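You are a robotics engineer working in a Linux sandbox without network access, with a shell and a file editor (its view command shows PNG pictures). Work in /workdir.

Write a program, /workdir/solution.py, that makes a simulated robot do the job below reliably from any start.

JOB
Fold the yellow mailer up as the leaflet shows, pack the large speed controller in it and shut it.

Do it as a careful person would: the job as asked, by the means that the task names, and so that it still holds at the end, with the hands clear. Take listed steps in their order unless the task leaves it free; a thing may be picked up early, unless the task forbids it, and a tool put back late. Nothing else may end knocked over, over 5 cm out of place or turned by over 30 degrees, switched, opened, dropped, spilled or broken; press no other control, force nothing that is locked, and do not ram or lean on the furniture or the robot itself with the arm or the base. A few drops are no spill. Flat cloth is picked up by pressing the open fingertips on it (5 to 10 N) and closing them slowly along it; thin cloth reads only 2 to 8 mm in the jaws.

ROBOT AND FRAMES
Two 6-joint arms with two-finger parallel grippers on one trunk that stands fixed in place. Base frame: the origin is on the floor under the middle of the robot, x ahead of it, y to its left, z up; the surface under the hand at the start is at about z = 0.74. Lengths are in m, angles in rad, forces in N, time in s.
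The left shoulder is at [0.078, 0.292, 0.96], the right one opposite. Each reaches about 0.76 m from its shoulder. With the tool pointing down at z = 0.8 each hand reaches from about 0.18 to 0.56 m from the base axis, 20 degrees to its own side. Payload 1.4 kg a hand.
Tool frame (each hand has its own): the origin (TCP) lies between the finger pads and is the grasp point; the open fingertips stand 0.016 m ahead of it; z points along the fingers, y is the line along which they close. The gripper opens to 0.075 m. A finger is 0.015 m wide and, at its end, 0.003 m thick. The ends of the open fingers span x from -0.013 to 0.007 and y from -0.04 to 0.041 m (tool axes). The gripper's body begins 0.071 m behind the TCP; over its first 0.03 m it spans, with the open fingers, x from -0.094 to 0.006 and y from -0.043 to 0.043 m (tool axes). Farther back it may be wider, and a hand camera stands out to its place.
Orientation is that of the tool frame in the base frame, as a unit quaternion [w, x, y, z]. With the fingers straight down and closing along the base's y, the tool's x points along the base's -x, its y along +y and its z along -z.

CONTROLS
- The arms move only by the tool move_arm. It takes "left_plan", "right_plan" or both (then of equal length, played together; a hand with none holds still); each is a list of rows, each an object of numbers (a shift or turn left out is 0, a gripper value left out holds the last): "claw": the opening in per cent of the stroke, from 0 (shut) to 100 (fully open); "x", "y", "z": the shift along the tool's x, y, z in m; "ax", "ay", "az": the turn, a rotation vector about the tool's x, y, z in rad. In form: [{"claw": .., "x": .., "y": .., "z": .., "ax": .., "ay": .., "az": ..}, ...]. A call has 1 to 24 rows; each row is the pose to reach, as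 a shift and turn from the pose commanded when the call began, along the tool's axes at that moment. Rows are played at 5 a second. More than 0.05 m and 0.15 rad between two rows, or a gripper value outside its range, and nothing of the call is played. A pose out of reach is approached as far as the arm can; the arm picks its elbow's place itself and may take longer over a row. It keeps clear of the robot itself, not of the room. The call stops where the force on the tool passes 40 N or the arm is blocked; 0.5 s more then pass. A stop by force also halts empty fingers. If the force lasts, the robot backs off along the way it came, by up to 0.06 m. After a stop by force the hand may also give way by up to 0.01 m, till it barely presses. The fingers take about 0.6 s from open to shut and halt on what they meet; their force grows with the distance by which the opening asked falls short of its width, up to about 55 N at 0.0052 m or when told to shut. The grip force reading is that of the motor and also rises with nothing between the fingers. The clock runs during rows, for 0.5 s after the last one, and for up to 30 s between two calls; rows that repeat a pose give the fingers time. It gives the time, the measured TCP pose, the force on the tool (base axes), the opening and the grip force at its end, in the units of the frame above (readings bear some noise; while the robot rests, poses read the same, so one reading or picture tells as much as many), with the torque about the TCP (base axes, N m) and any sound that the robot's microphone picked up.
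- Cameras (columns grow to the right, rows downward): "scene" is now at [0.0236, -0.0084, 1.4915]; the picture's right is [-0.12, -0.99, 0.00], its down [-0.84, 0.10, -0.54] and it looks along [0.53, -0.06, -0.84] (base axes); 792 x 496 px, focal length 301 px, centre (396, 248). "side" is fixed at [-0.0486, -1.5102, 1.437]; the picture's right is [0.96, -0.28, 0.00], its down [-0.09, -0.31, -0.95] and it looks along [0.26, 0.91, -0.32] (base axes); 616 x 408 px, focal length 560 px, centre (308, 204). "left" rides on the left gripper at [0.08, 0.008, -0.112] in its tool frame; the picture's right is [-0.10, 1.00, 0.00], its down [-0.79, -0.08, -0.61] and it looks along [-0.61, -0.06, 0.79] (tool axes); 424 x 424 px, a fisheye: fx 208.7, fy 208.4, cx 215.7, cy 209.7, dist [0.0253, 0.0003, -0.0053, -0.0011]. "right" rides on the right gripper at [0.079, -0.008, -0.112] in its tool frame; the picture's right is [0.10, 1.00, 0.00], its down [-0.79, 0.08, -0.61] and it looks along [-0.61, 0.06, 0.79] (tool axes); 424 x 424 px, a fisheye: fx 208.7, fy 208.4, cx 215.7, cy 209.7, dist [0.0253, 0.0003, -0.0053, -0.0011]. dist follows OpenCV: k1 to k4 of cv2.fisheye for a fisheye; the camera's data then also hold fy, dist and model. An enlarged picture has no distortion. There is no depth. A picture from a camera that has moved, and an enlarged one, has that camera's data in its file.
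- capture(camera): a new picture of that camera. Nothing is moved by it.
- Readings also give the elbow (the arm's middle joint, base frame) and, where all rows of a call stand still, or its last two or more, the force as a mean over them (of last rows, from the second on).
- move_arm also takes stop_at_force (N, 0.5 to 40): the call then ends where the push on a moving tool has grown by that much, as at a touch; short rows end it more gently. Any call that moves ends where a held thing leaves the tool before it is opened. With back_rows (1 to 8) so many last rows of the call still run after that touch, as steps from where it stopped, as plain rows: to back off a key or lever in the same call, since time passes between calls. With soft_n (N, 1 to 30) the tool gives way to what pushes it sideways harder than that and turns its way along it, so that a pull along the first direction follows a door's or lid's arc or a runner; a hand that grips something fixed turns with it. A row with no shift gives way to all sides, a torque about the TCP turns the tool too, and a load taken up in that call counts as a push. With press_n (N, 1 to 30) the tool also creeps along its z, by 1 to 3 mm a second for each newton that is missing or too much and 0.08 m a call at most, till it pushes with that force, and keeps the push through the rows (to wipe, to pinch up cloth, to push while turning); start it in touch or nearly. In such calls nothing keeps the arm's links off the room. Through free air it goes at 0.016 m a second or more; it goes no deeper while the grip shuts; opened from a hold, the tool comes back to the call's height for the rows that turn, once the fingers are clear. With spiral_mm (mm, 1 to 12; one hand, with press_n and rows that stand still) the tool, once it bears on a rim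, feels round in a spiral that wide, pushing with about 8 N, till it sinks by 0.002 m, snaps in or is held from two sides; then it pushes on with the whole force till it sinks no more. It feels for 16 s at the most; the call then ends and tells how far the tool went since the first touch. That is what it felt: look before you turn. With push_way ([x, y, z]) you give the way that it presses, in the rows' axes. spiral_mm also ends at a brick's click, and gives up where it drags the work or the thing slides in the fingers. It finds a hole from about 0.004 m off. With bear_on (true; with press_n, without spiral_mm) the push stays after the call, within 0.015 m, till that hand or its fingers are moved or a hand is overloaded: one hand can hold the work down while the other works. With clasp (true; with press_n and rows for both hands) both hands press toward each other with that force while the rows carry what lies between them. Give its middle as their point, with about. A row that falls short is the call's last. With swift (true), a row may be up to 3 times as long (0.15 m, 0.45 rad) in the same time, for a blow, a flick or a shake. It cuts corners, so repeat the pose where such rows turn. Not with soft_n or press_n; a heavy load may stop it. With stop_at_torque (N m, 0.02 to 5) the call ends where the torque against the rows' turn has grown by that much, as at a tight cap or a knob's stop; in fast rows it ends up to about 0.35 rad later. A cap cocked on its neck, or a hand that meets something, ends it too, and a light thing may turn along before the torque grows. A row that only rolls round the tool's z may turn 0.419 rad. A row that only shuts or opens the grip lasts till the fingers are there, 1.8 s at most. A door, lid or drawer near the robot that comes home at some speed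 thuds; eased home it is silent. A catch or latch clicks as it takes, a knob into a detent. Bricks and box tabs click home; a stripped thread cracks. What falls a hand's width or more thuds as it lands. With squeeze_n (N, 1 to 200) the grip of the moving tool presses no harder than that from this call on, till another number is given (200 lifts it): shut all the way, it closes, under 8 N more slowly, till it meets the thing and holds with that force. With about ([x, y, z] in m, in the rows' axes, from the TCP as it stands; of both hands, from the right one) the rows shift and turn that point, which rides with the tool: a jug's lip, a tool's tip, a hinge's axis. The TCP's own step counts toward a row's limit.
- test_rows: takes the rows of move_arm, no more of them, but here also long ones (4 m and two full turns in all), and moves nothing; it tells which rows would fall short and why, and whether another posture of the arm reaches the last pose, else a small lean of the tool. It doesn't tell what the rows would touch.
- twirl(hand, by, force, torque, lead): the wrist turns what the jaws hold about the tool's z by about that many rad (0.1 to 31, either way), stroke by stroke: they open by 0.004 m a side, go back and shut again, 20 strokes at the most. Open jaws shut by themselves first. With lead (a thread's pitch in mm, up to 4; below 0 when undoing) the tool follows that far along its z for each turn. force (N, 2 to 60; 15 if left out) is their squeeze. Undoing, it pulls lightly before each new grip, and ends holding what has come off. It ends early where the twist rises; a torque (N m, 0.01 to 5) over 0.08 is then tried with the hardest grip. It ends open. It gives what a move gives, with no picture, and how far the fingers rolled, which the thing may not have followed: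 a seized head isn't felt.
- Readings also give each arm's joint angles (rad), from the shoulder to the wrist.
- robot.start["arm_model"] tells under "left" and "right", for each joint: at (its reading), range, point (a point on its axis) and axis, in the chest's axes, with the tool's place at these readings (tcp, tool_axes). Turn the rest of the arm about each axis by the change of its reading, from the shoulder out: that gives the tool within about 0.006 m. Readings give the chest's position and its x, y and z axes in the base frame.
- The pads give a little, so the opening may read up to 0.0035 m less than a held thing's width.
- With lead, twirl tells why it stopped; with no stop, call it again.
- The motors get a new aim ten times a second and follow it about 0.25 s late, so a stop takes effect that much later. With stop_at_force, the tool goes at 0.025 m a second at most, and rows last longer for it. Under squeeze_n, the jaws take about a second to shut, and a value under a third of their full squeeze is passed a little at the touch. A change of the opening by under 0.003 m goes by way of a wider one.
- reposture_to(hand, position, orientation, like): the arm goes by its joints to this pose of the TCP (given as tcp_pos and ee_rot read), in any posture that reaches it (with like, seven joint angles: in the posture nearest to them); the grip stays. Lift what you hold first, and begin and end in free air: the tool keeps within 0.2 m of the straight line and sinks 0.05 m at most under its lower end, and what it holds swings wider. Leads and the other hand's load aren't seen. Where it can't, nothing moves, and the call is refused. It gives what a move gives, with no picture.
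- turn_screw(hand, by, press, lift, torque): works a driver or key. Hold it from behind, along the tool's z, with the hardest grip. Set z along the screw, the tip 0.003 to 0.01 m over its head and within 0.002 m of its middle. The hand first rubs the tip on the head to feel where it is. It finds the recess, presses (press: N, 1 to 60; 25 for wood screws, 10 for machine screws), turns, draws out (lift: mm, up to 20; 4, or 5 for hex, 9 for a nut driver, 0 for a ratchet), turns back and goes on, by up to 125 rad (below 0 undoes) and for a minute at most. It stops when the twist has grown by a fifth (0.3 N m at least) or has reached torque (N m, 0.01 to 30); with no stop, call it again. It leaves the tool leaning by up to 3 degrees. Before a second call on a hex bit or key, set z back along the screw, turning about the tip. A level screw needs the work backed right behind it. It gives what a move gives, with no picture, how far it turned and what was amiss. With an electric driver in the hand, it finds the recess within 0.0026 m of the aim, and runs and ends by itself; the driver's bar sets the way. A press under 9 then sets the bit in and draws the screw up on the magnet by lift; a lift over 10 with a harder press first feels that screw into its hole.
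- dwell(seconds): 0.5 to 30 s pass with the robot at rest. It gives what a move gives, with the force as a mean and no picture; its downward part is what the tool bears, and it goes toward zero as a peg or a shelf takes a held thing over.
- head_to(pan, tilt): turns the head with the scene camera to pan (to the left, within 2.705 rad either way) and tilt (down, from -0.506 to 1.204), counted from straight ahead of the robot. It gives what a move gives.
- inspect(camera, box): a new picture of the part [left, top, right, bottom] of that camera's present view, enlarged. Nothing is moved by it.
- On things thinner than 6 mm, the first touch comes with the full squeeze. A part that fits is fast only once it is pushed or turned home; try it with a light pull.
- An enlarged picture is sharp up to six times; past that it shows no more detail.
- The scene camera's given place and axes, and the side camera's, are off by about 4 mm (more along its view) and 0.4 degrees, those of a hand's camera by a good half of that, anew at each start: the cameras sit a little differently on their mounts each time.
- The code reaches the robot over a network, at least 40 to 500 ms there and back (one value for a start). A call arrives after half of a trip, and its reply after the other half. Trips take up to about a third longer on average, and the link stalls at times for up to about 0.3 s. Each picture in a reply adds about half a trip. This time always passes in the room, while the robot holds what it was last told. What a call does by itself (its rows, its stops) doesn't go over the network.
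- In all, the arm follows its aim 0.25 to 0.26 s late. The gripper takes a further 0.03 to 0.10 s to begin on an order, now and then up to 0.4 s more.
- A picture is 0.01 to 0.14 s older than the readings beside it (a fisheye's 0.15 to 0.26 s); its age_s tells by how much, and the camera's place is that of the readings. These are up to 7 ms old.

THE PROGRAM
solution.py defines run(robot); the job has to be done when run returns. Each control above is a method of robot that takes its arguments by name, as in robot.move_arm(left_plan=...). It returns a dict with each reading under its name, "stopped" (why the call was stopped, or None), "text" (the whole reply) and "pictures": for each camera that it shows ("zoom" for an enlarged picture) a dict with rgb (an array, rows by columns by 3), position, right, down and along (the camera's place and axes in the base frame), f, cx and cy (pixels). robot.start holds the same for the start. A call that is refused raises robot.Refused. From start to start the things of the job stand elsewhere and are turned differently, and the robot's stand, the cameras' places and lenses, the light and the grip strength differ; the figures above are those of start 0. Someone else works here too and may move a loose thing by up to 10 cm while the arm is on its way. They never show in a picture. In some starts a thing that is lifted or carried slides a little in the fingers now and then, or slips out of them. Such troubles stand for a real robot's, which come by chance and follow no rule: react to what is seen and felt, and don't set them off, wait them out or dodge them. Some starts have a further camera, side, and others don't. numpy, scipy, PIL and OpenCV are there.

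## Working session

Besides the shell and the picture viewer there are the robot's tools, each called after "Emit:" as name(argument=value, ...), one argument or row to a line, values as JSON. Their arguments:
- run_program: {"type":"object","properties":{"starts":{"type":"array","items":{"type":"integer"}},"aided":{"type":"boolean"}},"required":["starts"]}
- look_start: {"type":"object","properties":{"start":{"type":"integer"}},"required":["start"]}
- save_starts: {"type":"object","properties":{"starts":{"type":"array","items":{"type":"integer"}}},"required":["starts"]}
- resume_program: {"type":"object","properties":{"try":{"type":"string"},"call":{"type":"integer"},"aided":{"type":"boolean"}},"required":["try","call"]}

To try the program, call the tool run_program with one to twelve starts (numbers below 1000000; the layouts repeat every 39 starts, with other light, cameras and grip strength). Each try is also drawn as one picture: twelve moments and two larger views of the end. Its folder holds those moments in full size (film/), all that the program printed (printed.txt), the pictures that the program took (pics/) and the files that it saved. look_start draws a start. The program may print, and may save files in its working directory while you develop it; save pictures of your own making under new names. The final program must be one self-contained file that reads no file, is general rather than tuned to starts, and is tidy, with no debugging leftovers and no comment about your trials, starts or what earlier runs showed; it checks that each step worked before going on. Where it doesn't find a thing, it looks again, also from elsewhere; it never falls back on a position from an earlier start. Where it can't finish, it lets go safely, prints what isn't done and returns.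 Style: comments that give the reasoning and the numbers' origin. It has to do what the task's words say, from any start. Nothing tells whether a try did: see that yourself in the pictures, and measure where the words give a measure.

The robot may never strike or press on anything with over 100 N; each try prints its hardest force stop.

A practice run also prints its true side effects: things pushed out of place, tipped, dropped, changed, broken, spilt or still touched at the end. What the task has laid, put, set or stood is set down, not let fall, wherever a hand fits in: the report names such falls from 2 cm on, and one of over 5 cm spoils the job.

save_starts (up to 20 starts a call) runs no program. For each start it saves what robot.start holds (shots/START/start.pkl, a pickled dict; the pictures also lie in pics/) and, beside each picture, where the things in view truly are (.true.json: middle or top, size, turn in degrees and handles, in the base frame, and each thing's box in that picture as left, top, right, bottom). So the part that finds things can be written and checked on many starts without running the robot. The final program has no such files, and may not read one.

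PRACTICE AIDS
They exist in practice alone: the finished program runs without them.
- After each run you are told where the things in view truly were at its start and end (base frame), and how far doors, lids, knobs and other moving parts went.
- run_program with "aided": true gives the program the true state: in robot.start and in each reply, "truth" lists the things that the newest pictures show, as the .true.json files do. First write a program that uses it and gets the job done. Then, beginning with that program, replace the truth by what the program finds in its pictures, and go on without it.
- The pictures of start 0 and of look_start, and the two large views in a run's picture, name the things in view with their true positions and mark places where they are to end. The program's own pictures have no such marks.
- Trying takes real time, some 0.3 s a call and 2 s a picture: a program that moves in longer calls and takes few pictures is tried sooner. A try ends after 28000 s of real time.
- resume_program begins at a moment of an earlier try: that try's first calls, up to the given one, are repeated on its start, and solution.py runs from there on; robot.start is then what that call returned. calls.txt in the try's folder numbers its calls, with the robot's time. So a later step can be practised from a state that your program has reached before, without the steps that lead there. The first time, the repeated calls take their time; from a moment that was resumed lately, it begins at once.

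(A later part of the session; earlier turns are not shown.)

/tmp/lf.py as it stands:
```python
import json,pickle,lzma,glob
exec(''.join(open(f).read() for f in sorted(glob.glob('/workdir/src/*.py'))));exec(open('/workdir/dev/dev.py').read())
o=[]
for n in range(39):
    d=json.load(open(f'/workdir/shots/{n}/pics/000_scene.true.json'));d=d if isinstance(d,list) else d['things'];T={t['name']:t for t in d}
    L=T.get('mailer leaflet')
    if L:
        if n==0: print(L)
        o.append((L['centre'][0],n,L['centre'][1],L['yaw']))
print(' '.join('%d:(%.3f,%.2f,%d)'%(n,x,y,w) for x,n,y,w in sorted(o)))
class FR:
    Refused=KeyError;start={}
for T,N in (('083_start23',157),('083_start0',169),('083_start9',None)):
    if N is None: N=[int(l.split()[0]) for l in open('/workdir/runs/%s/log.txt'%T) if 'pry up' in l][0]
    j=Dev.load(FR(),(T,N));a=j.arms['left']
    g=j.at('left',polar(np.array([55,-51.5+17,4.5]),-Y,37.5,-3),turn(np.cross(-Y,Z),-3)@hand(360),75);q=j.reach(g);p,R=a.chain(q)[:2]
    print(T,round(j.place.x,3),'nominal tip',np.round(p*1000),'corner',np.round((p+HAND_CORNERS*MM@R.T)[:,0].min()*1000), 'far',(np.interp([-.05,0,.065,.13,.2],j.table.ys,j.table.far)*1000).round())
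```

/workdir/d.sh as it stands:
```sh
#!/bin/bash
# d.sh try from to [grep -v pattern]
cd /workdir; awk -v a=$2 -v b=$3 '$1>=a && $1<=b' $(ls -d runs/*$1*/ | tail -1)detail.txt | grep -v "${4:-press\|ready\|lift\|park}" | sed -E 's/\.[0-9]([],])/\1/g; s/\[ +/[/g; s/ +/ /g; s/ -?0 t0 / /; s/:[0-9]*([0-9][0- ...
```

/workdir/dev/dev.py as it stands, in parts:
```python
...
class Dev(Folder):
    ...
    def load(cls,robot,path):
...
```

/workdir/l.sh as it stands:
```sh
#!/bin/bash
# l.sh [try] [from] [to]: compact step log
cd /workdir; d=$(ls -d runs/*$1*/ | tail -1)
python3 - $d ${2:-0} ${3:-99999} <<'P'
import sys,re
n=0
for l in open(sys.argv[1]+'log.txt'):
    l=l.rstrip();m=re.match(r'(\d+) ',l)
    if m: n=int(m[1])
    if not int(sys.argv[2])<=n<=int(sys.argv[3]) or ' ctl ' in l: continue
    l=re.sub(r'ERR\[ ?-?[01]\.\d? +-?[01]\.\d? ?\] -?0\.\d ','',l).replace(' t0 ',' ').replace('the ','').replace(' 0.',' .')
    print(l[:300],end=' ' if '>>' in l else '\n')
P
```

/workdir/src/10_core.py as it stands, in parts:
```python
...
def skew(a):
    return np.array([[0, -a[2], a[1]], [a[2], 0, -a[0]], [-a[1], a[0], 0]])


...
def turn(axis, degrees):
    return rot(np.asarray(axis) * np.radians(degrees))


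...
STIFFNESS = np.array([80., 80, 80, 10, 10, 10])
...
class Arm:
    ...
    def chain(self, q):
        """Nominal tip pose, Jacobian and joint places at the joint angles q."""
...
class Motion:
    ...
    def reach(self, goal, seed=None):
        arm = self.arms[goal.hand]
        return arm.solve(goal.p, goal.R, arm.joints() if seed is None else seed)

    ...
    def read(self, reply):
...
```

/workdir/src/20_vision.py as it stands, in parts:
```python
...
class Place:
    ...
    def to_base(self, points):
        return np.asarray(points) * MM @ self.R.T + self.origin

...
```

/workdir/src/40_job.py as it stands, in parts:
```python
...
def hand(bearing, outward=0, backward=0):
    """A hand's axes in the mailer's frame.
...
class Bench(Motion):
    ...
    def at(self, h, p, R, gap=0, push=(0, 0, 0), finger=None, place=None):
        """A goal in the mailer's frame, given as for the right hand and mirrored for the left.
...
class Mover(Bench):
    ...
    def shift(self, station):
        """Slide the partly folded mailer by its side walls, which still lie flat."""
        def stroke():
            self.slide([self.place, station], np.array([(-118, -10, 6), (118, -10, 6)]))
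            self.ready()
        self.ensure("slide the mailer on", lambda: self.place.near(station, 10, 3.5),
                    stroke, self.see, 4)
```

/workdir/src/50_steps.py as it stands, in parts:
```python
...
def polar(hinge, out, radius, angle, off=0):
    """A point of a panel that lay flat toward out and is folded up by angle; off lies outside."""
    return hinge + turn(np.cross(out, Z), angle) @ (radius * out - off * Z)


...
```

```bash
cd /workdir && ./d.sh 087_start23 181 232 'park\|lift\|back_off\|pry404' | cut -c1-130; grep -h "passed its" -A0 runs/087_start*/log.txt | grep '!!' | cut -c1-60; sed -n '197,199p' runs/087_start23/calls.txt | cut -c1-400; echo; ./d.sh 087_start0 245 277 'park\|lift\|back_off\|ready' | cut -c1-150
```

```text
182 press067 lag[1 1 -1] L[-54,-71,31]f[-2,-2,1]w75 m[1,-2,2] 
183 press068 lag[1 0 0] L[-54,-71,9]f[0,1,1]w75 m[1,-2,2] 
184 press070 lag[1 0 1] L[-53,-72,3]f[0,2,21]w75 m[1,-2,2] 
185 pry397 lag[1 -4 0] L[-53,-73,3]f[-1,-4,24]w65 g14 m[1,-5,1] 
187 pry399 lag[3 10 -13] L[-51,-53,8]f[-2,-4,16]w16 m[3,-4,1] F=13
188 pry400 lag[4 -11 1] L[-50,-77,24]f[2,0,13]w74 m[3,-4,1] 
190 pry404 lag[-1 1 0] L[-56,-70,54]f[3,3,-2]w75 m[3,-4,1] 
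193 press067 lag[-1 -1 -1] L[-55,-72,44]f[0,1,2]w75 m[2,-3,1] 
194 press068 lag[1 0 1] L[-54,-71,10]f[0,0,1]w75 m[2,-3,1] 
195 press070 lag[1 -1 1] L[-54,-73,3]f[1,3,21]w74 m[2,-3,1] 
196 pry397 lag[0 -5 0] L[-55,-73,3]f[1,-3,23]w64 g8 m[2,-6,1] rT=0.7
202 ready063 lag[-3 -2 -3] lag[1 -1 0] L[-233,-32,117]f[-1,3,0]w23 R[230,-30,119]f[1,0,2] m[2,3,1] -1 t0 
207 press067 lag[0 0 -2] L[-54,-71,45]f[-2,-1,1]w75 R[231,-33,118]f[2,1,3] m[1,-3,1] 
208 press068 lag[2 3 1] L[-52,-68,11]f[0,0,2]w75 m[1,-3,1] 
209 press069 lag[1 3 0] L[-53,-68,9]f[0,-1,1]w75 m[1,-3,1] 
210 press069 lag[-2 -1 0] L[-56,-72,9]f[0,1,-2]w75 m[1,-3,1] 
211 press069 lag[0 -1 0] L[-55,-71,9]f[-3,-2,1]w75 m[1,-3,1] 
212 press070 lag[1 0 1] L[-53,-71,3]f[0,2,20]w74 m[1,-3,1] 
213 pry397 lag[1 -4 1] L[-54,-71,3]f[0,-4,22]w64 g12 m[1,-5,1] 
215 pry399 lag[3 -8 -3] L[-52,-69,17]f[0,-6,23]w49 g16 m[3,0,1] B=35 F=44
216 pry400 lag[2 -13 1] L[-53,-79,24]f[1,0,14]w74 m[2,0,2] F=17
218 pry404 lag[-1 0 -1] L[-55,-70,70]f[1,3,-1]w75 m[2,1,1] -1 t0 
221 press067 lag[-1 -1 -1] L[-55,-71,47]f[-1,-1,3]w75 m[1,-3,1] -1 t0 
222 press068 lag[0 1 2] L[-54,-70,11]f[0,0,2]w75 m[1,-3,1] -1 t0 
223 press069 lag[-1 -1 0] L[-55,-72,9]f[-3,-1,2]w75 m[1,-3,1] -1 t0 
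224 press070 lag[0 1 1] L[-55,-69,3]f[1,1,23]w74 m[1,-3,1] -1 t0 
225 pry397 lag[0 -3 0] L[-54,-70,3]f[-1,-2,23]w64 g9 m[1,-5,1] 
227 pry399 lag[2 -10 -2] L[-53,-69,17]f[0,-7,21]w50 g6 m[2,-4,1] F=54
228 pry400 lag[2 -13 1] L[-53,-79,24]f[1,0,14]w74 m[2,-3,1] -1 t0 F=23
230 pry404 lag[1 1 1] L[-54,-68,74]f[2,4,-1]w74 m[2,-3,1] -1 t0 
  !! 252 ['stopped in row 4 (left hand): the force on the to
  !! 161 ['stopped in row 4 (left hand): the force on the to
  !! 176 ['stopped in row 9 (left hand): the force on the to
  !! 198 ['stopped in row 6 (left hand): the force on the to
  !! 56 ['stopped in row 3 (left hand): the force on the too
  !! 70 ['stopped in row 10 (left hand): the force on the to
197 442.6 s dwell
198 444.6 s move_arm
199 451.3 s move_arm

246 press067 lag[-1 -1 0] lag[-4 6 0] L[-119,-10,51]f[0,-3,1] R[114,-4,51]f[3,-2,0] m[-1,-9,2] 
247 press068 lag[3 9 6] lag[1 -2 0] L[-114,-0,19]f[-2,0,8] R[118,-11,12]f[0,0,2] m[0,-9,2] lw=-1.5
248 press069 lag[4 10 7] m[0,-9,2] 
249 press069 lag[4 11 7] m[0,-10,2] 
250 press069 lag[4 11 6] m[0,-10,2] 
251 press070 lag[5 25 8] lag[0 -1 1] L[-112,15,14]f[-1,0,8] R[117,-11,6]f[-2,0,4] m[0,-10,2] B=80 lw=-2.8 rT=-0.2
260 press067 lag[0 -4 -2] lag[-5 9 1] L[-118,-13,48]f[-1,-4,1] R[112,-0,52]f[2,-3,0] m[-1,-9,2] B=77
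261 press068 lag[-1 -6 -3] lag[1 -3 0] L[-119,-15,10]f[1,0,2] R[118,-12,13]f[0,-1,2] m[-1,-9,2] 
262 press069 lag[-1 -4 -1] L[-118,-13,12]f[-1,-1,-2] m[-1,-9,2] 
263 press070 lag[1 -1 2] lag[0 -1 1] L[-116,-10,7]f[1,0,6] R[118,-10,6]f[-1,2,5] m[0,-9,1] 
264 slide179 lag[-3 -5 1] lag[3 1 -1] L[-123,54,6]f[0,-6,10] R[117,72,5]f[1,-6,8] m[-6,56,1] 3 t0 
265 slide184 lag[-2 -4 1] lag[4 3 -1] R[118,74,5]f[0,1,8] m[-6,56,1] 3 t0 
266 slide184 lag[-2 -4 1] lag[2 2 -1] R[117,74,5]f[1,2,6] m[-6,56,1] 3 t0 
270 press067 lag[-1 -3 -1] lag[0 1 -1] L[-118,-13,50]f[-1,-4,0] R[118,-9,50]f[1,-4,1] m[-2,-9,2] 
271 press068 lag[-1 -7 -4] lag[-1 -2 0] L[-119,-17,9]f[0,0,1] R[117,-11,13]f[-1,0,1] m[-2,-9,2] 
272 press069 lag[-1 0 -3] L[-118,-10,10]f[0,0,-2] m[-2,-9,2] 
273 press070 lag[1 1 2] lag[2 -1 0] L[-117,-8,7]f[0,2,6] R[119,-10,6]f[0,0,3] m[-2,-9,1] 
274 slide179 lag[0 2 1] lag[3 -1 -1] L[-116,1,7]f[0,-7,10] R[123,0,5]f[0,-7,7] m[0,0,2] 
```

```bash
cd /workdir && sed -i 's|ls -d runs/\*$1\*/ \| tail -1|(ls -d runs/*$1*/; ls -d runs/$1/ 2>/dev/null) \| tail -1|' l.sh d.sh && sed -i 's/\$((ls/$( (ls/' l.sh d.sh && ./l.sh 087_start2 120 | sed -E 's/ see t[0-9]+//; s/>> //; s/pry up front wall/pry/; s/mailer on//' | grep -v TROUBLE | cut -c1-120 | tr '\n' '|'; echo; ./d.sh 087_start2 145 182 'park\|lift\|back_off\|pry404\|press06' | cut -c1-130; cat > /tmp/k.py <<'E'
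exec(open('/tmp/lf.py').read().split('o=[]')[0])
class FR:
    Refused=KeyError;start={}
np.set_printoptions(precision=2)
for T,N in (('087_start23',196),('083_start16',133)):
    j=Dev.load(FR(),(T,N));a=j.arms['left']
    for out in (0,15):
      for lean in (-3,10,20,30):
        g=j.at('left',polar(np.array([55,-51.5+17,4.5]),-Y,32,lean),turn(np.cross(-Y,Z),lean)@hand(360,out),75);q=j.reach(g);p,R,J,_=a.chain(q)
        r=j.place.to_base((-55,-34.5,4.5))-p;Jf=J[:3]-skew(r)@J[3:];C=j.place.R.T@(Jf/STIFFNESS@Jf.T)@j.place.R*1000;K=np.linalg.inv(C)
        F=K@j.place.R.T@(Jf@(J[:3].T@(-22*Z)/STIFFNESS))*1000
        print(T,out,lean,'Kz',K[2],'force on inner finger',F)
E
python3 /tmp/k.py
```

```text
124 .291 .064 -87.5 rI=9 t0|124 lift back wall 136 .293 .063 -89.4 B=39 t0|136 slide  145 .349 .067 -88.5 B=34 t0|145 pry 156 .350 .065 -88.8 F=17 t0|156 pry   !! 161 ['stopped in row 4 (left hand): force on tool passed its limit at 40 N (readings']|169 .354 .065 -89.5  t0|169 pry   !! 176 ['stopped in row 9 (left hand): force on tool passed its limit at 40 N (readings']|184 .369 .064 -92.3 F=14 t0|184 pry 195 .375 .063 -92.6 F=19 t0|195 pry 208 .381 .061 -93.1 F=23 F:23/19|208 pry 219 .384 .060 -93.4 F=29 t0|219 pry 230 .386 .059 -94.0 F=61 t0|230 fold front wall 247 .387 .059 -95.0 F=86 lI=4 lfe=-18 rfe=-18 t0|247 slide  255 .304 .064 -90.8 B=32 t0|255 fold back wall 273 .304 .064 -90.3 B=79 rI=3 rI:3/7|273 fold back wall 292 .303 .065 -89.9 F=82 B=92 lbe=-26 rbe=-26 t0|292 slide  302 .376 .063 -86.3 B=86 rI=6 t0|302 slide  311 .400 .066 -86.1 lI=6 t0|312 turn in right ears 329 .400 .066 -86.1 B=80 rfe=87 rbe=44 rbe:44/40|329 turn in right ears 340 .400 .066 -86.2 B=77 rbe=88 t0|340 turn in left ears 358 .400 .066 -86.1 B=66 lfe=85 t0|358 turn in left ears 375 .400 .066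 -86.3 B=77 t0|375 turn in left ears 387 .400 .066 -86.2 B=65 t0|EXC [('experiment', 2063), ('do_job', 1888), ('fold_ears', 1997), ('fold_ears', 1573), ('ensure', 2027), ('ensure', 1121|
146 press067 lag[0 0 1] L[-54,-72,33]f[-3,-1,1]w75 m[-1,-6,2] 
147 press068 lag[0 0 0] L[-55,-71,9]f[-1,0,2]w75 m[-1,-6,2] 
148 press070 lag[1 0 2] L[-54,-71,4]f[0,3,22]w74 m[-1,-6,2] 
149 pry397 lag[1 -3 1] L[-53,-72,3]f[2,-3,25]w65 g14 m[-1,-8,1] 1 t0 
151 pry399 lag[3 4 -8] L[-52,-59,13]f[-2,-4,20]w33 m[0,-6,1] F=15
152 pry400 lag[3 -10 1] L[-51,-76,24]f[1,1,15]w74 m[1,-6,1] 
154 pry404 lag[1 0 -1] L[-54,-70,54]f[2,4,-1]w75 m[0,-5,1] 
157 press067 lag[0 0 0] L[-55,-71,47]f[-1,0,3]w75 m[-1,-6,1] 
158 press068 lag[-1 -2 -1] L[-56,-72,8]f[0,-1,2]w75 m[-1,-6,1] 
159 press069 lag[-1 -1 0] L[-55,-72,9]f[-3,-2,0]w75 m[-1,-6,1] 
160 press070 lag[0 0 2] L[-55,-71,4]f[1,3,23]w74 m[-1,-6,1] 
165 ready063 lag[-1 3 0] lag[0 0 1] L[-230,-26,119]f[1,3,0]w33 R[230,-29,120]f[1,1,2] m[0,-2,1] -1 t0 
170 press067 lag[1 -1 -1] L[-54,-71,47]f[-4,-3,1]w75 R[229,-33,119]f[2,0,2] m[0,-6,1] -1 t0 
171 press068 lag[1 -2 0] L[-54,-72,9]f[0,1,1]w75 m[0,-6,1] -1 t0 
172 press069 lag[1 0 -1] L[-54,-70,9]f[2,0,0]w75 m[0,-6,1] -1 t0 
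173 press070 lag[2 1 2] L[-52,-70,4]f[1,2,22]w74 m[0,-6,1] -1 t0 
174 pry397 lag[1 -4 1] L[-53,-71,3]f[0,-4,22]w64 g13 m[0,-8,1] B=35 rT=0.6
180 ready063 lag[-1 0 -2] lag[-1 -2 -1] L[-230,-29,118]f[0,4,0] R[229,-31,119]f[0,0,1] m[1,9,1] -3 t0 
087_start23 0 -3 Kz [ 0.06 -0.28  0.98] force on inner finger [ -0.15   2.96 -21.51]
087_start23 0 10 Kz [ 0.05 -0.08  0.75] force on inner finger [ -0.08   2.92 -21.92]
087_start23 0 20 Kz [0.05 0.02 0.61] force on inner finger [ -0.     2.76 -22.1 ]
087_start23 0 30 Kz [0.05 0.08 0.49] force on inner finger [  0.08   2.54 -22.22]
087_start23 15 -3 Kz [-0.18 -0.44  1.49] force on inner finger [ -0.14   2.98 -21.87]
087_start23 15 10 Kz [-0.11 -0.11  0.99] force on inner finger [ -0.06   2.93 -22.32]
087_start23 15 20 Kz [-0.07  0.02  0.74] force on inner finger [ -0.02   2.77 -22.45]
087_start23 15 30 Kz [-0.04  0.09  0.57] force on inner finger [  0.01   2.54 -22.51]
083_start16 0 -3 Kz [ 0.02 -0.23  0.79] force on inner finger [  0.35   2.87 -21.7 ]
083_start16 0 10 Kz [ 0.02 -0.07  0.61] force on inner finger [  0.43   2.85 -21.98]
083_start16 0 20 Kz [0.03 0.01 0.5 ] force on inner finger [  0.49   2.74 -22.11]
083_start16 0 30 Kz [0.03 0.06 0.42] force on inner finger [  0.54   2.59 -22.19]
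083_start16 15 -3 Kz [-0.16 -0.34  1.1 ] force on inner finger [  0.38   2.85 -21.97]
083_start16 15 10 Kz [-0.1  -0.1   0.76] force on inner finger [  0.43   2.83 -22.27]
083_start16 15 20 Kz [-0.07  0.    0.59] force on inner finger [  0.45   2.71 -22.36]
083_start16 15 30 Kz [-0.04  0.06  0.47] force on inner finger [  0.44   2.53 -22.41]
```

```bash
cd /workdir && ./d.sh 087_start2 258 290 'park\|lift\|back_off\|press\|ready' | cut -c1-150; ./d.sh 087_start2 312 387 'park\|lift\|back_off\|press\|ready' | cut -c1-150
```

```text
259 step512 lag[-1 1 0] L[-158,204,62]f[2,-5,1] R[176,0,7]f[1,-2,21]w67 m[-1,-5,2] 
260 step513 lag[-2 -1 -1] L[-49,202,60]f[-1,1,2] R[176,0,7]f[0,-2,24]w67 m[-1,-5,3] -0 t1 
262 step515 lag[-6 22 -10] L[-30,44,25]f[0,-2,3] R[176,0,7]f[1,-2,23]w67 m[-1,-6,2] B=128 lid=1.3 rbe=-1.2
263 crease434 lag[-8 16 -8] L[-32,37,23]f[0,7,4] R[176,0,7]f[1,-2,24]w67 m[-1,-6,1] 1 t0 B=136 lbe=-1.0
264 crease439 lag[-6 15 -7] L[-31,36,24]f[0,6,2] R[176,0,7]f[1,-2,24]w67 m[-1,-6,1] 1 t0 lbe=-2.0 rbe=-2.3
266 crease441 lag[1 7 1] L[-24,51,44]f[-1,-3,1] R[176,0,7]f[1,-1,21]w67 m[-1,-7,2] 1 t0 B=99 lbe=0.9 rbe=-1.2
267 step520 lag[-1 1 0] L[-170,85,99]f[0,2,-2] R[176,0,7]f[-1,-1,23]w67 m[-1,-7,2] 1 t0 lT=0.3
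277 step512 lag[-1 0 0] L[-159,137,140]f[1,-5,0] R[175,1,6]f[1,-1,24]w67 m[-1,-6,2] 
278 step513 lag[0 -2 0] L[-48,135,140]f[0,5,-1] R[175,1,7]f[1,-2,24]w67 m[-1,-6,2] 
280 step515 lag[-8 -4 3] L[-33,17,37]f[-3,-5,15] R[175,2,7]f[1,-2,23]w67 m[-1,-6,1] B=140 lbe=-6 rbe=-6
281 crease434 lag[-8 -5 6] L[-32,15,35]f[-3,2,15] R[175,2,7]f[2,-2,25]w67 m[-1,-6,1] B=145 lbe=-16 rbe=-16
282 crease434 lag[-8 -4 5] L[-33,14,32]f[-4,5,18] R[175,2,7]f[1,-3,25]w67 m[-1,-6,1] B=148 lbe=-25 rbe=-25
283 crease439 lag[-8 -5 4] R[175,2,7]f[1,-2,25]w67 m[-1,-6,1] B=150 lbe=-32 rbe=-32
285 crease441 lag[2 3 1] L[-23,47,43]f[0,-4,2] R[175,1,7]f[2,-3,25]w67 m[-1,-7,2] B=105 F=83 lbe=-25 lid=-0.4 rbe=-25
286 step520 lag[-1 2 3] L[-171,87,102]f[2,-2,-1] R[175,2,7]f[1,-3,25]w67 m[-1,-7,2] 
316 poke_ear549 lag[-2 -1 0] R[151,57,42]f[0,0,1] m[0,-6,1] 
317 poke_ear551 lag[13 6 -3] R[123,86,12]f[3,-3,2] m[0,-6,1] rbe=-34
319 poke_ear553 lag[1 -6 0] R[47,27,15]f[7,-6,6] m[0,-6,1] rbe=40
321 poke_ear555 lag[1 -3 -2] R[150,15,16]f[-2,3,-3] m[0,-6,1] 
322 poke_ear549 lag[-1 -1 -1] R[152,-60,42]f[1,3,-2] m[0,-6,1] 
323 poke_ear551 lag[-2 -1 1] R[110,-77,16]f[2,-1,2] m[0,-6,1] 
324 poke_ear553 lag[0 -7 -4] R[52,-32,10]f[-1,4,-1] m[0,-6,1] rfe=151
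326 poke_ear555 lag[2 -5 -3] R[151,-23,16]f[-1,2,-2] m[0,-6,1] rfe=86
333 poke_ear549 lag[-1 0 0] R[151,58,43]f[1,0,2] m[0,-6,1] 
334 poke_ear551 lag[-2 -2 -1] R[110,75,14]f[2,-2,3] m[0,-6,1] 
335 poke_ear553 lag[1 -3 -3] R[47,30,11]f[3,-4,1] m[0,-6,1] B=80 rbe=152
337 poke_ear555 lag[-1 2 2] R[148,20,20]f[-2,2,-2] m[0,-6,1] rbe=86
345 poke_ear549 lag[0 0 0] L[-152,58,43]f[-1,0,2] m[0,-6,1] 
346 poke_ear551 lag[-2 -3 -3] L[-111,77,12]f[-1,-2,4] m[0,-6,1] lbe=-40
348 poke_ear553 lag[-2 0 1] L[-47,33,15]f[-6,-6,5] m[0,-6,1] lbe=-26
350 poke_ear555 lag[0 0 1] L[-150,18,19]f[0,2,-3] m[0,-6,1] 
351 poke_ear549 lag[0 2 1] L[-153,-57,43]f[0,3,-3] m[0,-6,1] 
352 poke_ear551 lag[1 2 2] L[-111,-75,16]f[-2,-1,4] m[0,-6,1] 
353 poke_ear553 lag[-1 -5 -3] L[-53,-30,12]f[-1,3,-1] m[0,-6,1] lfe=148
355 poke_ear555 lag[0 1 0] L[-149,-18,19]f[1,0,-2] m[0,-6,1] lfe=84
362 square_wall586 lag[1 -2 -4] L[-163,115,113]f[1,-6,0] m[-1,-6,1] 
363 square_wall587 lag[2 1 -2] L[-92,118,85]f[0,-1,2] m[-1,-6,1] B=76 lid=-51
364 square_wall588 lag[0 2 1] L[-93,42,107]f[0,5,-1] m[-1,-6,1] 
366 square_wall590 lag[0 -1 -1] L[-163,84,132]f[2,-4,-1] m[-1,-6,1] 
367 poke_ear549 lag[-1 1 1] L[-154,60,44]f[1,2,-2] m[-1,-6,1] 
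368 poke_ear551 lag[-5 0 -2] L[-114,79,12]f[-2,-2,3] m[-1,-6,1] B=80 lbe=-39
370 poke_ear553 lag[0 3 2] L[-46,36,16]f[-6,-5,5] m[-1,-6,1] lbe=-26 lid=-50
372 poke_ear555 lag[0 0 1] L[-149,18,19]f[1,2,-2] m[-1,-6,1] 
379 poke_ear549 lag[1 0 0] L[-152,59,42]f[-1,1,2] m[-1,-6,1] 
380 poke_ear551 lag[-2 -3 -2] L[-111,77,12]f[-3,-2,4] m[-1,-6,1] lbe=-40
382 poke_ear553 lag[-1 -1 1] L[-47,32,15]f[-8,-5,6] m[-1,-6,1] lbe=-26
384 poke_ear555 lag[0 2 1] L[-149,20,20]f[1,1,-3] m[-1,-6,1] 
```

```bash
cd /workdir; ls; wc -l src/*.py dev/dev.py; cat b.sh r.sh s.sh l.sh d.sh
```

```text
__pycache__
b.sh
d.sh
dev
exp
l.sh
old
pics
r.sh
runs
s.sh
shots
solution.py
src
start0
tools
view
   399 src/10_core.py
   218 src/20_vision.py
   209 src/30_mailer.py
    89 src/35_table.py
   420 src/40_job.py
   557 src/50_steps.py
    11 src/60_run.py
   158 dev/dev.py
  2061 total
#!/bin/bash
# build a development solution.py; the experiment comes on stdin
cd /workdir; cat src/*.py dev/dev.py - > solution.py; python3 -m py_compile solution.py
#!/bin/bash
# r.sh try call [TRUST] : build a solution that goes on with the job from a checkpoint
printf 'RESUME=("%s",%s);TRUST=%s\ndef experiment(j): j.do_job()\n' $1 $2 ${3:-True} | /workdir/b.sh
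python3 -c "
import pickle,lzma;C=pickle.loads(lzma.decompress(open('/workdir/runs/$1/cks.pkl','rb').read()));print('ok' if $2 in C else 'NO CHECKPOINT')"
#!/bin/bash
# s.sh try... : one-line summary of steps with retries and troubles
cd /workdir; for d in runs/$1*/; do python3 - $d <<'P'
import sys,re,itertools
L=open(sys.argv[1]+'log.txt').read().split('\n');o=[];t=''
for l in L:
    if '>>' in l: o.append((l.split('>> ')[1].replace('the ','').replace('speed controller','ctl').replace(' wall','').replace('mailer ',''),l.split()[0]))
    elif 'TROUBLE' in l or l.startswith(('EXC','DONE')): o.append(('\n   '+l.strip()[:260].replace("'",''),''))
    m=re.search(r'see t(\d+)',l);t=m[1] if m else t
s=''
for k,g in itertools.groupby(o,key=lambda x:x[0]):
    g=list(g)
    if len(g)>1 or not g[0][1]: s+='%s%s; '%(k,' x%d@%s'%(len(g),g[0][1]) if g[0][1] else '')
print(sys.argv[1][5:-1],'t'+t,s)
P
done
#!/bin/bash
# l.sh [try] [from] [to]: compact step log
cd /workdir; d=$( (ls -d runs/*$1*/; ls -d runs/$1/ 2>/dev/null) | tail -1)
python3 - $d ${2:-0} ${3:-99999} <<'P'
import sys,re
n=0
for l in open(sys.argv[1]+'log.txt'):
    l=l.rstrip();m=re.match(r'(\d+) ',l)
    if m: n=int(m[1])
    if not int(sys.argv[2])<=n<=int(sys.argv[3]) or ' ctl ' in l: continue
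    l=re.sub(r'ERR\[ ?-?[01]\.\d? +-?[01]\.\d? ?\] -?0\.\d ','',l).replace(' t0 ',' ').replace('the ','').replace(' 0.',' .')
    print(l[:300],end=' ' if '>>' in l else '\n')
P
#!/bin/bash
# d.sh try from to [grep -v pattern]
cd /workdir; awk -v a=$2 -v b=$3 '$1>=a && $1<=b' $( (ls -d runs/*$1*/; ls -d runs/$1/ 2>/dev/null) | tail -1)detail.txt | grep -v "${4:-press\|ready\|lift\|park}" | sed -E 's/\.[0-9]([],])/\1/g; s/\[ +/[/g; s/ +/ /g; s/ -?0 t0 / /; s/:[0-9]*([0-9][0-9][0-9]) /\1 /; s/ g0//' | cut -c1-170
```

```bash
cd /workdir; cat src/40_job.py
```

```text
# ---------------------------------------------------------------- looking and plain moves

def hand(bearing, outward=0, backward=0):
    """A hand's axes in the mailer's frame.

    It points down with its camera toward bearing (degrees from x: 270 is toward the robot, 360
    outward); then its body leans by so many degrees toward x and toward y.  The fingers are
    straight on the camera's side and widen by 94 mm on the other, so that side needs room.
    """
    return rot(np.radians([-backward, outward, 0])) @ turn(Z, bearing) @ np.diag([1.0, -1, -1])


def angles(name, low, high):
    """Choices for one fold, for Bench.see."""
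    return [{name: angle} for angle in range(low, high + 1, 3)]


class Bench(Motion):
    """Knows where things are, and how to put the hands on them."""

    def __init__(self, robot):
        super().__init__(robot)
        self.scene = self.table = self.place = self.controller = None
        self.scene_error = np.zeros(6)
        self.folds = dict.fromkeys(PANELS, 0.0)

    def overview(self):
        self.scene = Picture(self.robot.capture(camera="scene")["pictures"]["scene"])
        self.scene.nudge(self.scene_error)
        return self.scene

    def close_up(self, points, margin):
        """An enlarged scene picture that holds these base-frame points."""
        pixels = self.scene.project(points)
        low = np.clip(pixels.min(axis=0) - margin, 0, self.scene.size - 20)
        high = np.clip(pixels.max(axis=0) + margin, low + 20, self.scene.size)
        reply = self.robot.inspect(camera="scene", box=[int(v) for v in (*low, *high)])
        picture = Picture(reply["pictures"]["zoom"])
        picture.nudge(self.scene_error)
        return picture

    def hand_picture(self, h):
        picture = Picture(self.robot.capture(camera=h)["pictures"][h])
        picture.p, picture.R = self.arms[h].camera_pose()
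        return picture

    def spot_mailer(self):
        """The mailer's rough place, anywhere on the table."""
        return match_silhouette(self.overview(), is_yellow, panel_corners(self.folds), MIDDLE,
                                range(-180, 180, 3), 480, 5)[1]

    def find_blank(self):
        """Find the flat blank, and correct the scene camera by it."""
        self.scene_error = np.zeros(6)
        place = self.spot_mailer()
        picture = self.close_up(place.to_base(RIM_POINTS), 12)
        p, R = picture.p, picture.R
        place, share = fit_blank(picture, place, (30, 15, 6, 3), free_camera=True)
        if share < 0.3:
            raise Failed("the flat mailer is not to be seen")
        self.place, self.scene_error = place, np.r_[picture.p - p, rotvec(picture.R @ R.T)]

    def find_controller(self):
        """Find the controller anywhere on the table; if need be, with the hands elsewhere."""
        def guesses():
            if self.controller:
                yield self.controller
            for aside in (None, 0.52, 0.3):
                if aside:
                    self.park(aside=aside)
                yield from spot_controller(self.overview())
        for rough in guesses():
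            picture = self.close_up(rough.to_base(CONTROLLER), 45)
            self.controller = fit_controller(picture, rough, 40)
            if self.controller:
                return
        raise Failed("the speed controller is not to be seen")

    def see(self, *choices):
        """Measure the mailer's place and folds; each of choices lists folds to pick from."""
        corners = np.vstack([np.vstack(panel_corners({**self.folds, **choice}))
                             for choice in [{}] + sum(choices, [])[::5]])
        # A crease that has never been bent stays flat; a bent one is slack by some degrees.
        doubts = {name: 8 if abs(angle) > 2 else 1 for name, angle in self.folds.items()}
        doubts["floor"] = 3 if 2 < self.folds["back"] < 70 else 0.1
        for aside in (None, 0.38, 0.52):
            if aside:
                self.park(aside=aside)
                self.place = self.spot_mailer()
            picture = self.close_up(self.place.to_base(corners), 20)
            view = fit_mailer(picture, self.place, {**self.folds, "floor": 0}, doubts, choices)
            if view.share_found() > 0.4:
                self.place, self.folds = view.place, view.folds
                return
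        raise Failed("the mailer is not to be seen as it should be")

    def calibrate(self, h, count):
        """Learn an arm's errors from what its camera sees of the flat blank in varied poses."""
        arm = self.arms[h]
        arm.sightings = []
        # Over the blank, or as near to it as this arm comes with ease.
        y = min(self.place.y, 0.16) if h == "right" else np.clip(self.place.y, 0.03, 0.25)
        over = Place(np.clip(self.place.x, 0.32, 0.39), y, -90)
        for x, y, z, bearing, outward, backward in (
                (0, 60, 130, 290, 0, 0), (30, 20, 110, 340, 35, 0), (-20, 80, 90, 270, 10, -20),
                (60, 0, 90, 300, 40, 10), (0, 30, 80, 360, 0, 10), (80, 60, 90, 320, 20, -25),
                (20, 60, 80, 250, 30, 0), (0, 20, 70, 310, 10, 0), (100, 0, 80, 270, 0, -10)):
            goal = self.at(h, (x, y, z), hand(bearing, outward, backward), place=over)
            if len(arm.sightings) < count and self.reach(goal) is not None:
                self.swing(goal)
                picture = self.hand_picture(h)
                reaches = (35, 25, 14, 7, 3, 3) if len(arm.sightings) < 2 else (10, 5, 3, 3)
                if fit_camera(picture, self.place, reaches) > 100:
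                    arm.learn(picture.p, picture.R)
        self.park(h)

    def at(self, h, p, R, gap=0, push=(0, 0, 0), finger=None, place=None):
        """A goal in the mailer's frame, given as for the right hand and mirrored for the left.

        With finger, p is not between the fingertips but on the one that lies that way.
        """
        if finger is not None:
            p = p - R[:, 1] * np.sign(R[:, 1] @ finger) * gap / 2
        place, mirror = place or self.place, np.array([SIDE[h], 1, 1])
        R = mirror[:, None] * R * [1, SIDE[h], 1]
        return Goal(h, place.to_base(mirror * p), place.R @ R, gap, place.R @ (mirror * push))

    def tips(self, h, finger=(0, 0, 0)):
        """Where a hand's fingertips are, or one of them, in the terms of at."""
        (p, R), mirror = self.arms[h].pose(), np.array([SIDE[h], 1, 1])
        across = R[:, 1] @ self.place.R * mirror
        return (self.place.to_own(p) * mirror
                + across * np.sign(across @ finger) * self.arms[h].width / 2)

    def beside(self, goal, shift):
        """A goal without force, shifted from this one in the terms of at."""
        return goal.but(self.place.R @ np.multiply(shift, [SIDE[goal.hand], 1, 1]), push=(0, 0, 0))

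    def park(self, *hands, aside=0.38):
        """Take the hands well out of the scene camera's way."""
        self.swing(*(Goal(h, [0.28, -SIDE[h] * aside, 0.98], hand(180, -8))
                     for h in hands or HANDS))

    def ready(self, *hands):
        """Hold the hands beside the mailer, clear of its raised lid and of the view on it."""
        self.swing(*(self.at(h, (230, -30, 120), hand(360, 25, -10)) for h in hands or HANDS))

    def press(self, force, *goals, above=45, within=5):
        """Set hands down from above, gently, and then bear down with force."""
        self.swing(*(goal.but(above * Z) for goal in goals))
        self.move(70, *(goal.but(7 * Z) for goal in goals), free=True)
        self.settle(*(goal.hand for goal in goals), within=within)
        self.move(15, *([goal.but(push=-part * force * Z) for part in (0, 0.5, 1)]
                        for goal in goals))

    def lift(self, *hands, by=50):
        """Ease off, then rise."""
        goals = [self.arms[h].goal for h in hands]
        self.move(70, *([goal.but(push=goal.push * part) for part in (0.6, 0.3, 0.1, 0)]
                        + [self.beside(goal, by * Z)] for goal in goals))

    def work(self, speed, path, brace=0.6):
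        """Move one hand while the other, bearing on the mailer, takes up its sideways push."""
        held = self.arms[OTHER[path[0].hand]].goal
        self.move(speed, path,
                  [held.but(push=[*-brace * goal.push[:2], held.push[2]]) for goal in path])

    def back_off(self):
        """After trouble: set down what is carried, let go, and draw the hands up and aside."""
        self.options = {}
        with suppress(Failed):
            self.ramp({h: (arm.reading, arm.gap) for h, arm in self.arms.items()})
        self.options = {"squeeze_n": 200}
        for h, arm in sorted(self.arms.items(), key=lambda item: -item[1].pose()[0][2]):
            now = Goal(h, *arm.pose(), arm.gap)
            if self.carrying and arm.width > 30:
                self.carrying = False
                now = now.but(p=[*now.p[:2], TABLE + 12 * MM])
                self.options["stop_at_force"] = 12
                with suppress(Failed):
                    self.move(25, now)
            gap = min(STROKE, arm.width + 20) if arm.width > 1.5 else 0
            back = -now.R[:, 2]
            for way in (90 * back, 30 * back + 50 * Z, 60 * Z, 30 * back, 0 * Z):
                with suppress(Failed):
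                    self.move(60, [now.but(gap=gap), now.but(way, gap=gap)])
                    break
        self.carrying = False
        self.ready() if self.folds["back"] > 20 else self.park()

    def ensure(self, what, done, step, look, tries=3):
        """Do a step and look at the outcome, again if need be, till it is done."""
        trouble = "it did not stay so"
        for _ in range(tries):
            if done():
                return
            try:
                step()
            except (Failed, self.robot.Refused) as error:
                trouble = error
                self.back_off()
            look()
        if not done():
            raise Failed(f"could not {what}: {trouble}")


# ---------------------------------------------------------------- making room

# Places on the flat blank (mm) where a fingertip has card for 22 mm all round.
SPOTS = np.array([(x, y, 6) for x in range(-165, 166, 15) for y in range(-80, 230, 15)
                  if cv2.pointPolygonTest(OUTLINE, (x, y), True) > 22])
# Round the mailer, the hands and their cameras come lower than the controller's top in here.
ELBOW_ROOM = np.array([(0, -200, 0), (380, -200, 0), (380, 60, 0), (300, 110, 0), (0, 110, 0)])
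# Corners of a hand's body and camera (mm, from the fingertips, in the tool's axes).
HAND_CORNERS = np.array([(x, side * y, z) for side in (-1, 1) for x, y, z in
                         ((6, 63, -78), (-94, 63, -78), (100, 20, -120), (100, 20, -152))])


def clears_deck(goal):
    """The arms stand on a deck that reaches to x = 0.15 m and up to z = 0.89 m."""
    corners = goal.p + HAND_CORNERS * MM @ goal.R.T
    return np.all((corners[:, 0] > 0.18) | (corners[:, 2] > 0.92))


class Mover(Bench):
    """Slides the mailer and carries the controller."""

    def slide_path(self, h, spots, places):
        """Goals that take a fingertip along with the mailer, from the best spot that allows it."""
        middle = places[len(places) // 2]
        # Far apart and on either side of the card's middle, the hands turn it most surely.
        ideal = middle.origin - SIDE[h] * 0.125 * Y
        distances = np.linalg.norm(middle.to_base(spots) - ideal, axis=1)
        # Near the robot, a hand that leans toward it jams when it pushes, like a door wedge.
        for spot, away, roll, lean in product(
                spots[np.argsort(distances)[:np.sum(distances < 0.085)]],
                (16, 4, -8), (90, 60), (35, 45)):
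            R = turn(Z, -90) @ hand(270 + roll * SIDE[h], lean * SIDE[h], away)
            path = [Goal(h, place.to_base(spot), R) for place in places]
            if all(goal.p[0] > self.table.near + 0.025 and clears_deck(goal.but(-20 * X))
                   and SIDE[h] * (place.y - goal.p[1]) > 0.06
                   for goal, place in zip(path, places)) \
                    and all(self.reach(goal.but(45 * Z)) is not None for goal in path):
                return path
        return None

    def slide(self, places, spots):
        """Press on the card with both hands, and slide it as far along places as they reach.

        Fingers grip card twice as well as card grips the table, so it follows them.
        """
        for count in range(min(len(places), 8), 1, -1):
            paths = [self.slide_path(h, spots, places[:count]) for h in HANDS]
            if all(paths):
                break
        else:
            raise Failed("the hands do not reach the mailer")
        self.press(7, *(path[0] for path in paths))
        arms = self.arms.values()
        ends = [arm.pose()[0] + path[-1].p - path[0].p for arm, path in zip(arms, paths)]
        ways = [unit(np.gradient([goal.p for goal in path], axis=0)) for path in paths]
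        self.move(40, *([goal.but(push=4 * way - 7 * Z) for goal, way in zip(*both)]
                        for both in zip(paths, ways)))
        for _ in range(2):      # the soft arms stop short, by 6 mm for each newton that they lack
            lags = [(end - arm.pose()[0]) * [1, 1, 0] / MM for arm, end in zip(arms, ends)]
            if np.abs(lags).max() > 3:
                self.move(40, *(arm.goal.but(push=arm.goal.push + np.clip(lag / 7, -1.5, 1.5))
                                for arm, lag in zip(arms, lags)))
        self.lift(*HANDS)
        self.place = places[count - 1]

    def grasps(self, place, leans, quarters=range(4)):
        """Goals for the open right hand round the controller at place, the handiest first."""
        toward_foot = self.arms["right"].points[0] - place.origin
        home = np.degrees(np.arctan2(toward_foot[1], toward_foot[0]))
        options = []
        for lean in leans:
            for quarter in quarters:
                way = turn(Z, place.yaw + 90 * quarter)
                # Low on its base, and off its middle toward the straight side of the fingers.
                goal = Goal("right", place.origin + way @ [9 * MM, 0, 10 * MM],
                            way @ hand(0, lean), STROKE)
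                if clears_deck(goal) and all(self.reach(goal.but(up * Z)) is not None
                                             for up in (0, 65)):
                    awkward = abs(wrap(place.yaw + 90 * quarter - home)) + 2 * abs(lean - 30)
                    options.append((awkward + 30 * (quarter % 2), lean, goal))
        return [option[1:] for option in sorted(options, key=lambda option: option[0])]

    def pick_controller(self, leans):
        """Grip the controller and lift it clear of the table; gives the hand's lean."""
        options = self.grasps(self.controller, leans)
        if not options:
            raise Failed("the speed controller is out of reach")
        lean, goal = options[0]
        self.swing(goal.but(65 * Z))
        # It may have been moved meanwhile, so the hand's own camera has the last word.
        seen = fit_controller(self.hand_picture("right"), self.controller, 25)
        if not seen:
            raise Failed("the speed controller is no longer where it was")
        change = turn(Z, wrap(2 * (seen.yaw - self.controller.yaw)) / 2)
        goal = goal.but(p=seen.origin + change @ (goal.p - self.controller.origin),
                        R=change @ goal.R)
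        self.move(60, goal.but(40 * Z), free=True)
        self.settle("right")
        self.move(35, goal)
        if self.arms["right"].pose()[0][2] > goal.p[2] + 8 * MM:
            raise Failed("a finger came down on something")
        self.grip("right", 0, squeeze_n=35)
        if not 38 < self.arms["right"].width < 62:      # it is 46 mm wide and 58 mm long
            raise Failed("the fingers missed the speed controller")
        self.carrying = True
        self.move(40, goal.but(18 * Z, gap=0))
        return lean

    def set_controller_down(self, goal):
        self.move(40, goal.but(10 * Z, gap=0))
        self.move(15, [goal.but(gap=0), goal.but(gap=0, push=-4 * Z)])
        self.carrying, self.controller = False, Place(*goal.p[:2])
        gap = min(STROKE, self.arms["right"].width + 18)
        self.options = {"squeeze_n": 200}
        self.move(15, goal.but(gap=0))
        self.grip("right", gap)
        self.move(60, goal.but(65 * Z, gap=gap))

    def clearance(self, route, stations):
        """For each cell of the table, how far (mm) it is from the card's way and the work."""
        parts = [place.to_base(part) for place in route for part in panel_corners({})]
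        needed = self.table.mask(parts + [place.to_base(ELBOW_ROOM) for place in stations])
        return cv2.distanceTransform(1 - needed, cv2.DIST_L2, 5) * Table.CELL

    def clear_controller(self, route, stations):
        """Set the controller aside if it is in the way, or awkward to pack from where it lies."""
        clearance = self.clearance(route, stations)

        def is_aside():
            cell = np.linalg.norm(self.table.grid - self.controller.origin, axis=-1).argmin()
            return clearance.flat[cell] > 40 and self.grasps(self.controller, [30])

        def set_aside():
            lean = self.pick_controller([30, 15, 0, -30, 42, 52])
            # The clearest free spot in reach; 40 mm clear the controller's corners.
            free = cv2.distanceTransform(np.uint8(~self.table.taken), cv2.DIST_L2, 5) * Table.CELL
            room, spots = np.minimum(clearance, free)[::3, ::3], self.table.grid[::3, ::3]
            far = np.linalg.norm((spots - self.arms["right"].points[0])[..., :2], axis=-1)
            handy = (far > 0.25) & (far < 0.46 + 0.2 * np.sin(np.radians(lean)))
            merit = np.minimum(room, 55) - 50 * np.linalg.norm(spots - [0.5, -0.1, TABLE], axis=-1)
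            handy &= np.minimum(free, self.clearance([self.place], []))[::3, ::3] > 45
            for x, y, _ in spots[handy][np.argsort(-merit[handy])[:100]]:
                for _, goal in self.grasps(Place(x, y, 190), [lean], [0]):
                    self.move(80, goal.but(18 * Z, gap=0))
                    self.set_controller_down(goal)
                    return self.park("right")
            raise Failed("there is no free spot in reach")
        self.ensure("set the speed controller aside", is_aside, set_aside, self.find_controller, 5)

    def survey(self):
        """Find the blank, the controller and the room on the table; look round if need be."""
        self.park()
        for pan in (0, 0.4, -0.4):
            self.robot.head_to(pan=pan, tilt=1.05)
            with suppress(Failed):
                self.find_blank()
                self.find_controller()
                self.table = Table(self.scene, self.place, self.controller)
                return
        raise Failed("could not find the flat mailer and the speed controller")

    def stations(self):
        """Where to lay the mailer for its back wall, for its front wall, and for the rest.

        Both hands reach all of it when its lid points away from the robot and it lies a little
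        to the left; the fingers need 215 mm of bare table beside its middle.
        """
        y = max(0.065, self.table.right + 0.215)
        behind = np.array([(x, 290 if x < 0 else 270, 0) for x in range(-180, 71, 10)])
        farthest = 0.36 + self.table.room_behind(Place(0.36, y, -90).to_base(behind))
        back = max(np.clip(farthest, 0.285, 0.35), self.table.near + 0.055)
        # The hand that pries the front wall is clear of the deck and within reach between
        # 0.33 and 0.41 m, and its outer finger must be well on the table or well off its edge.
        front = max(0.35, self.table.near + 0.122)
        if front > 0.39:
            front = self.table.near + 0.072
        return Place(back, y, -90), Place(front, y, -90), Place(0.395, 0.065, -87)

    def lay_out(self, station, later):
        """Bring the flat blank to its station, and calibrate both arms on it."""
        def stroke():
            route = self.table.route(self.place, station)
            self.clear_controller(route, [station, *later])
            self.slide(route, SPOTS)
            self.park()

        def look():
            self.find_blank()
            self.find_controller()
        for h in HANDS:
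            self.calibrate(h, 4)
        for _ in range(3):
            self.ensure("slide the mailer into reach", lambda: self.place.near(station, 10, 4),
                        stroke, look, 9)
            self.clear_controller([station], [station, *later])
            for h in HANDS:
                self.calibrate(h, 9)
            before = self.place
            self.see()
            if self.place.near(before, 3, 1) and all(len(arm.sightings) >= 5
                                                     for arm in self.arms.values()):
                return
            look()
        raise Failed("could not calibrate the hands on the flat mailer")

    def shift(self, station):
        """Slide the partly folded mailer by its side walls, which still lie flat."""
        def stroke():
            self.slide([self.place, station], np.array([(-118, -10, 6), (118, -10, 6)]))
            self.ready()
        self.ensure("slide the mailer on", lambda: self.place.near(station, 10, 3.5),
                    stroke, self.see, 4)
```

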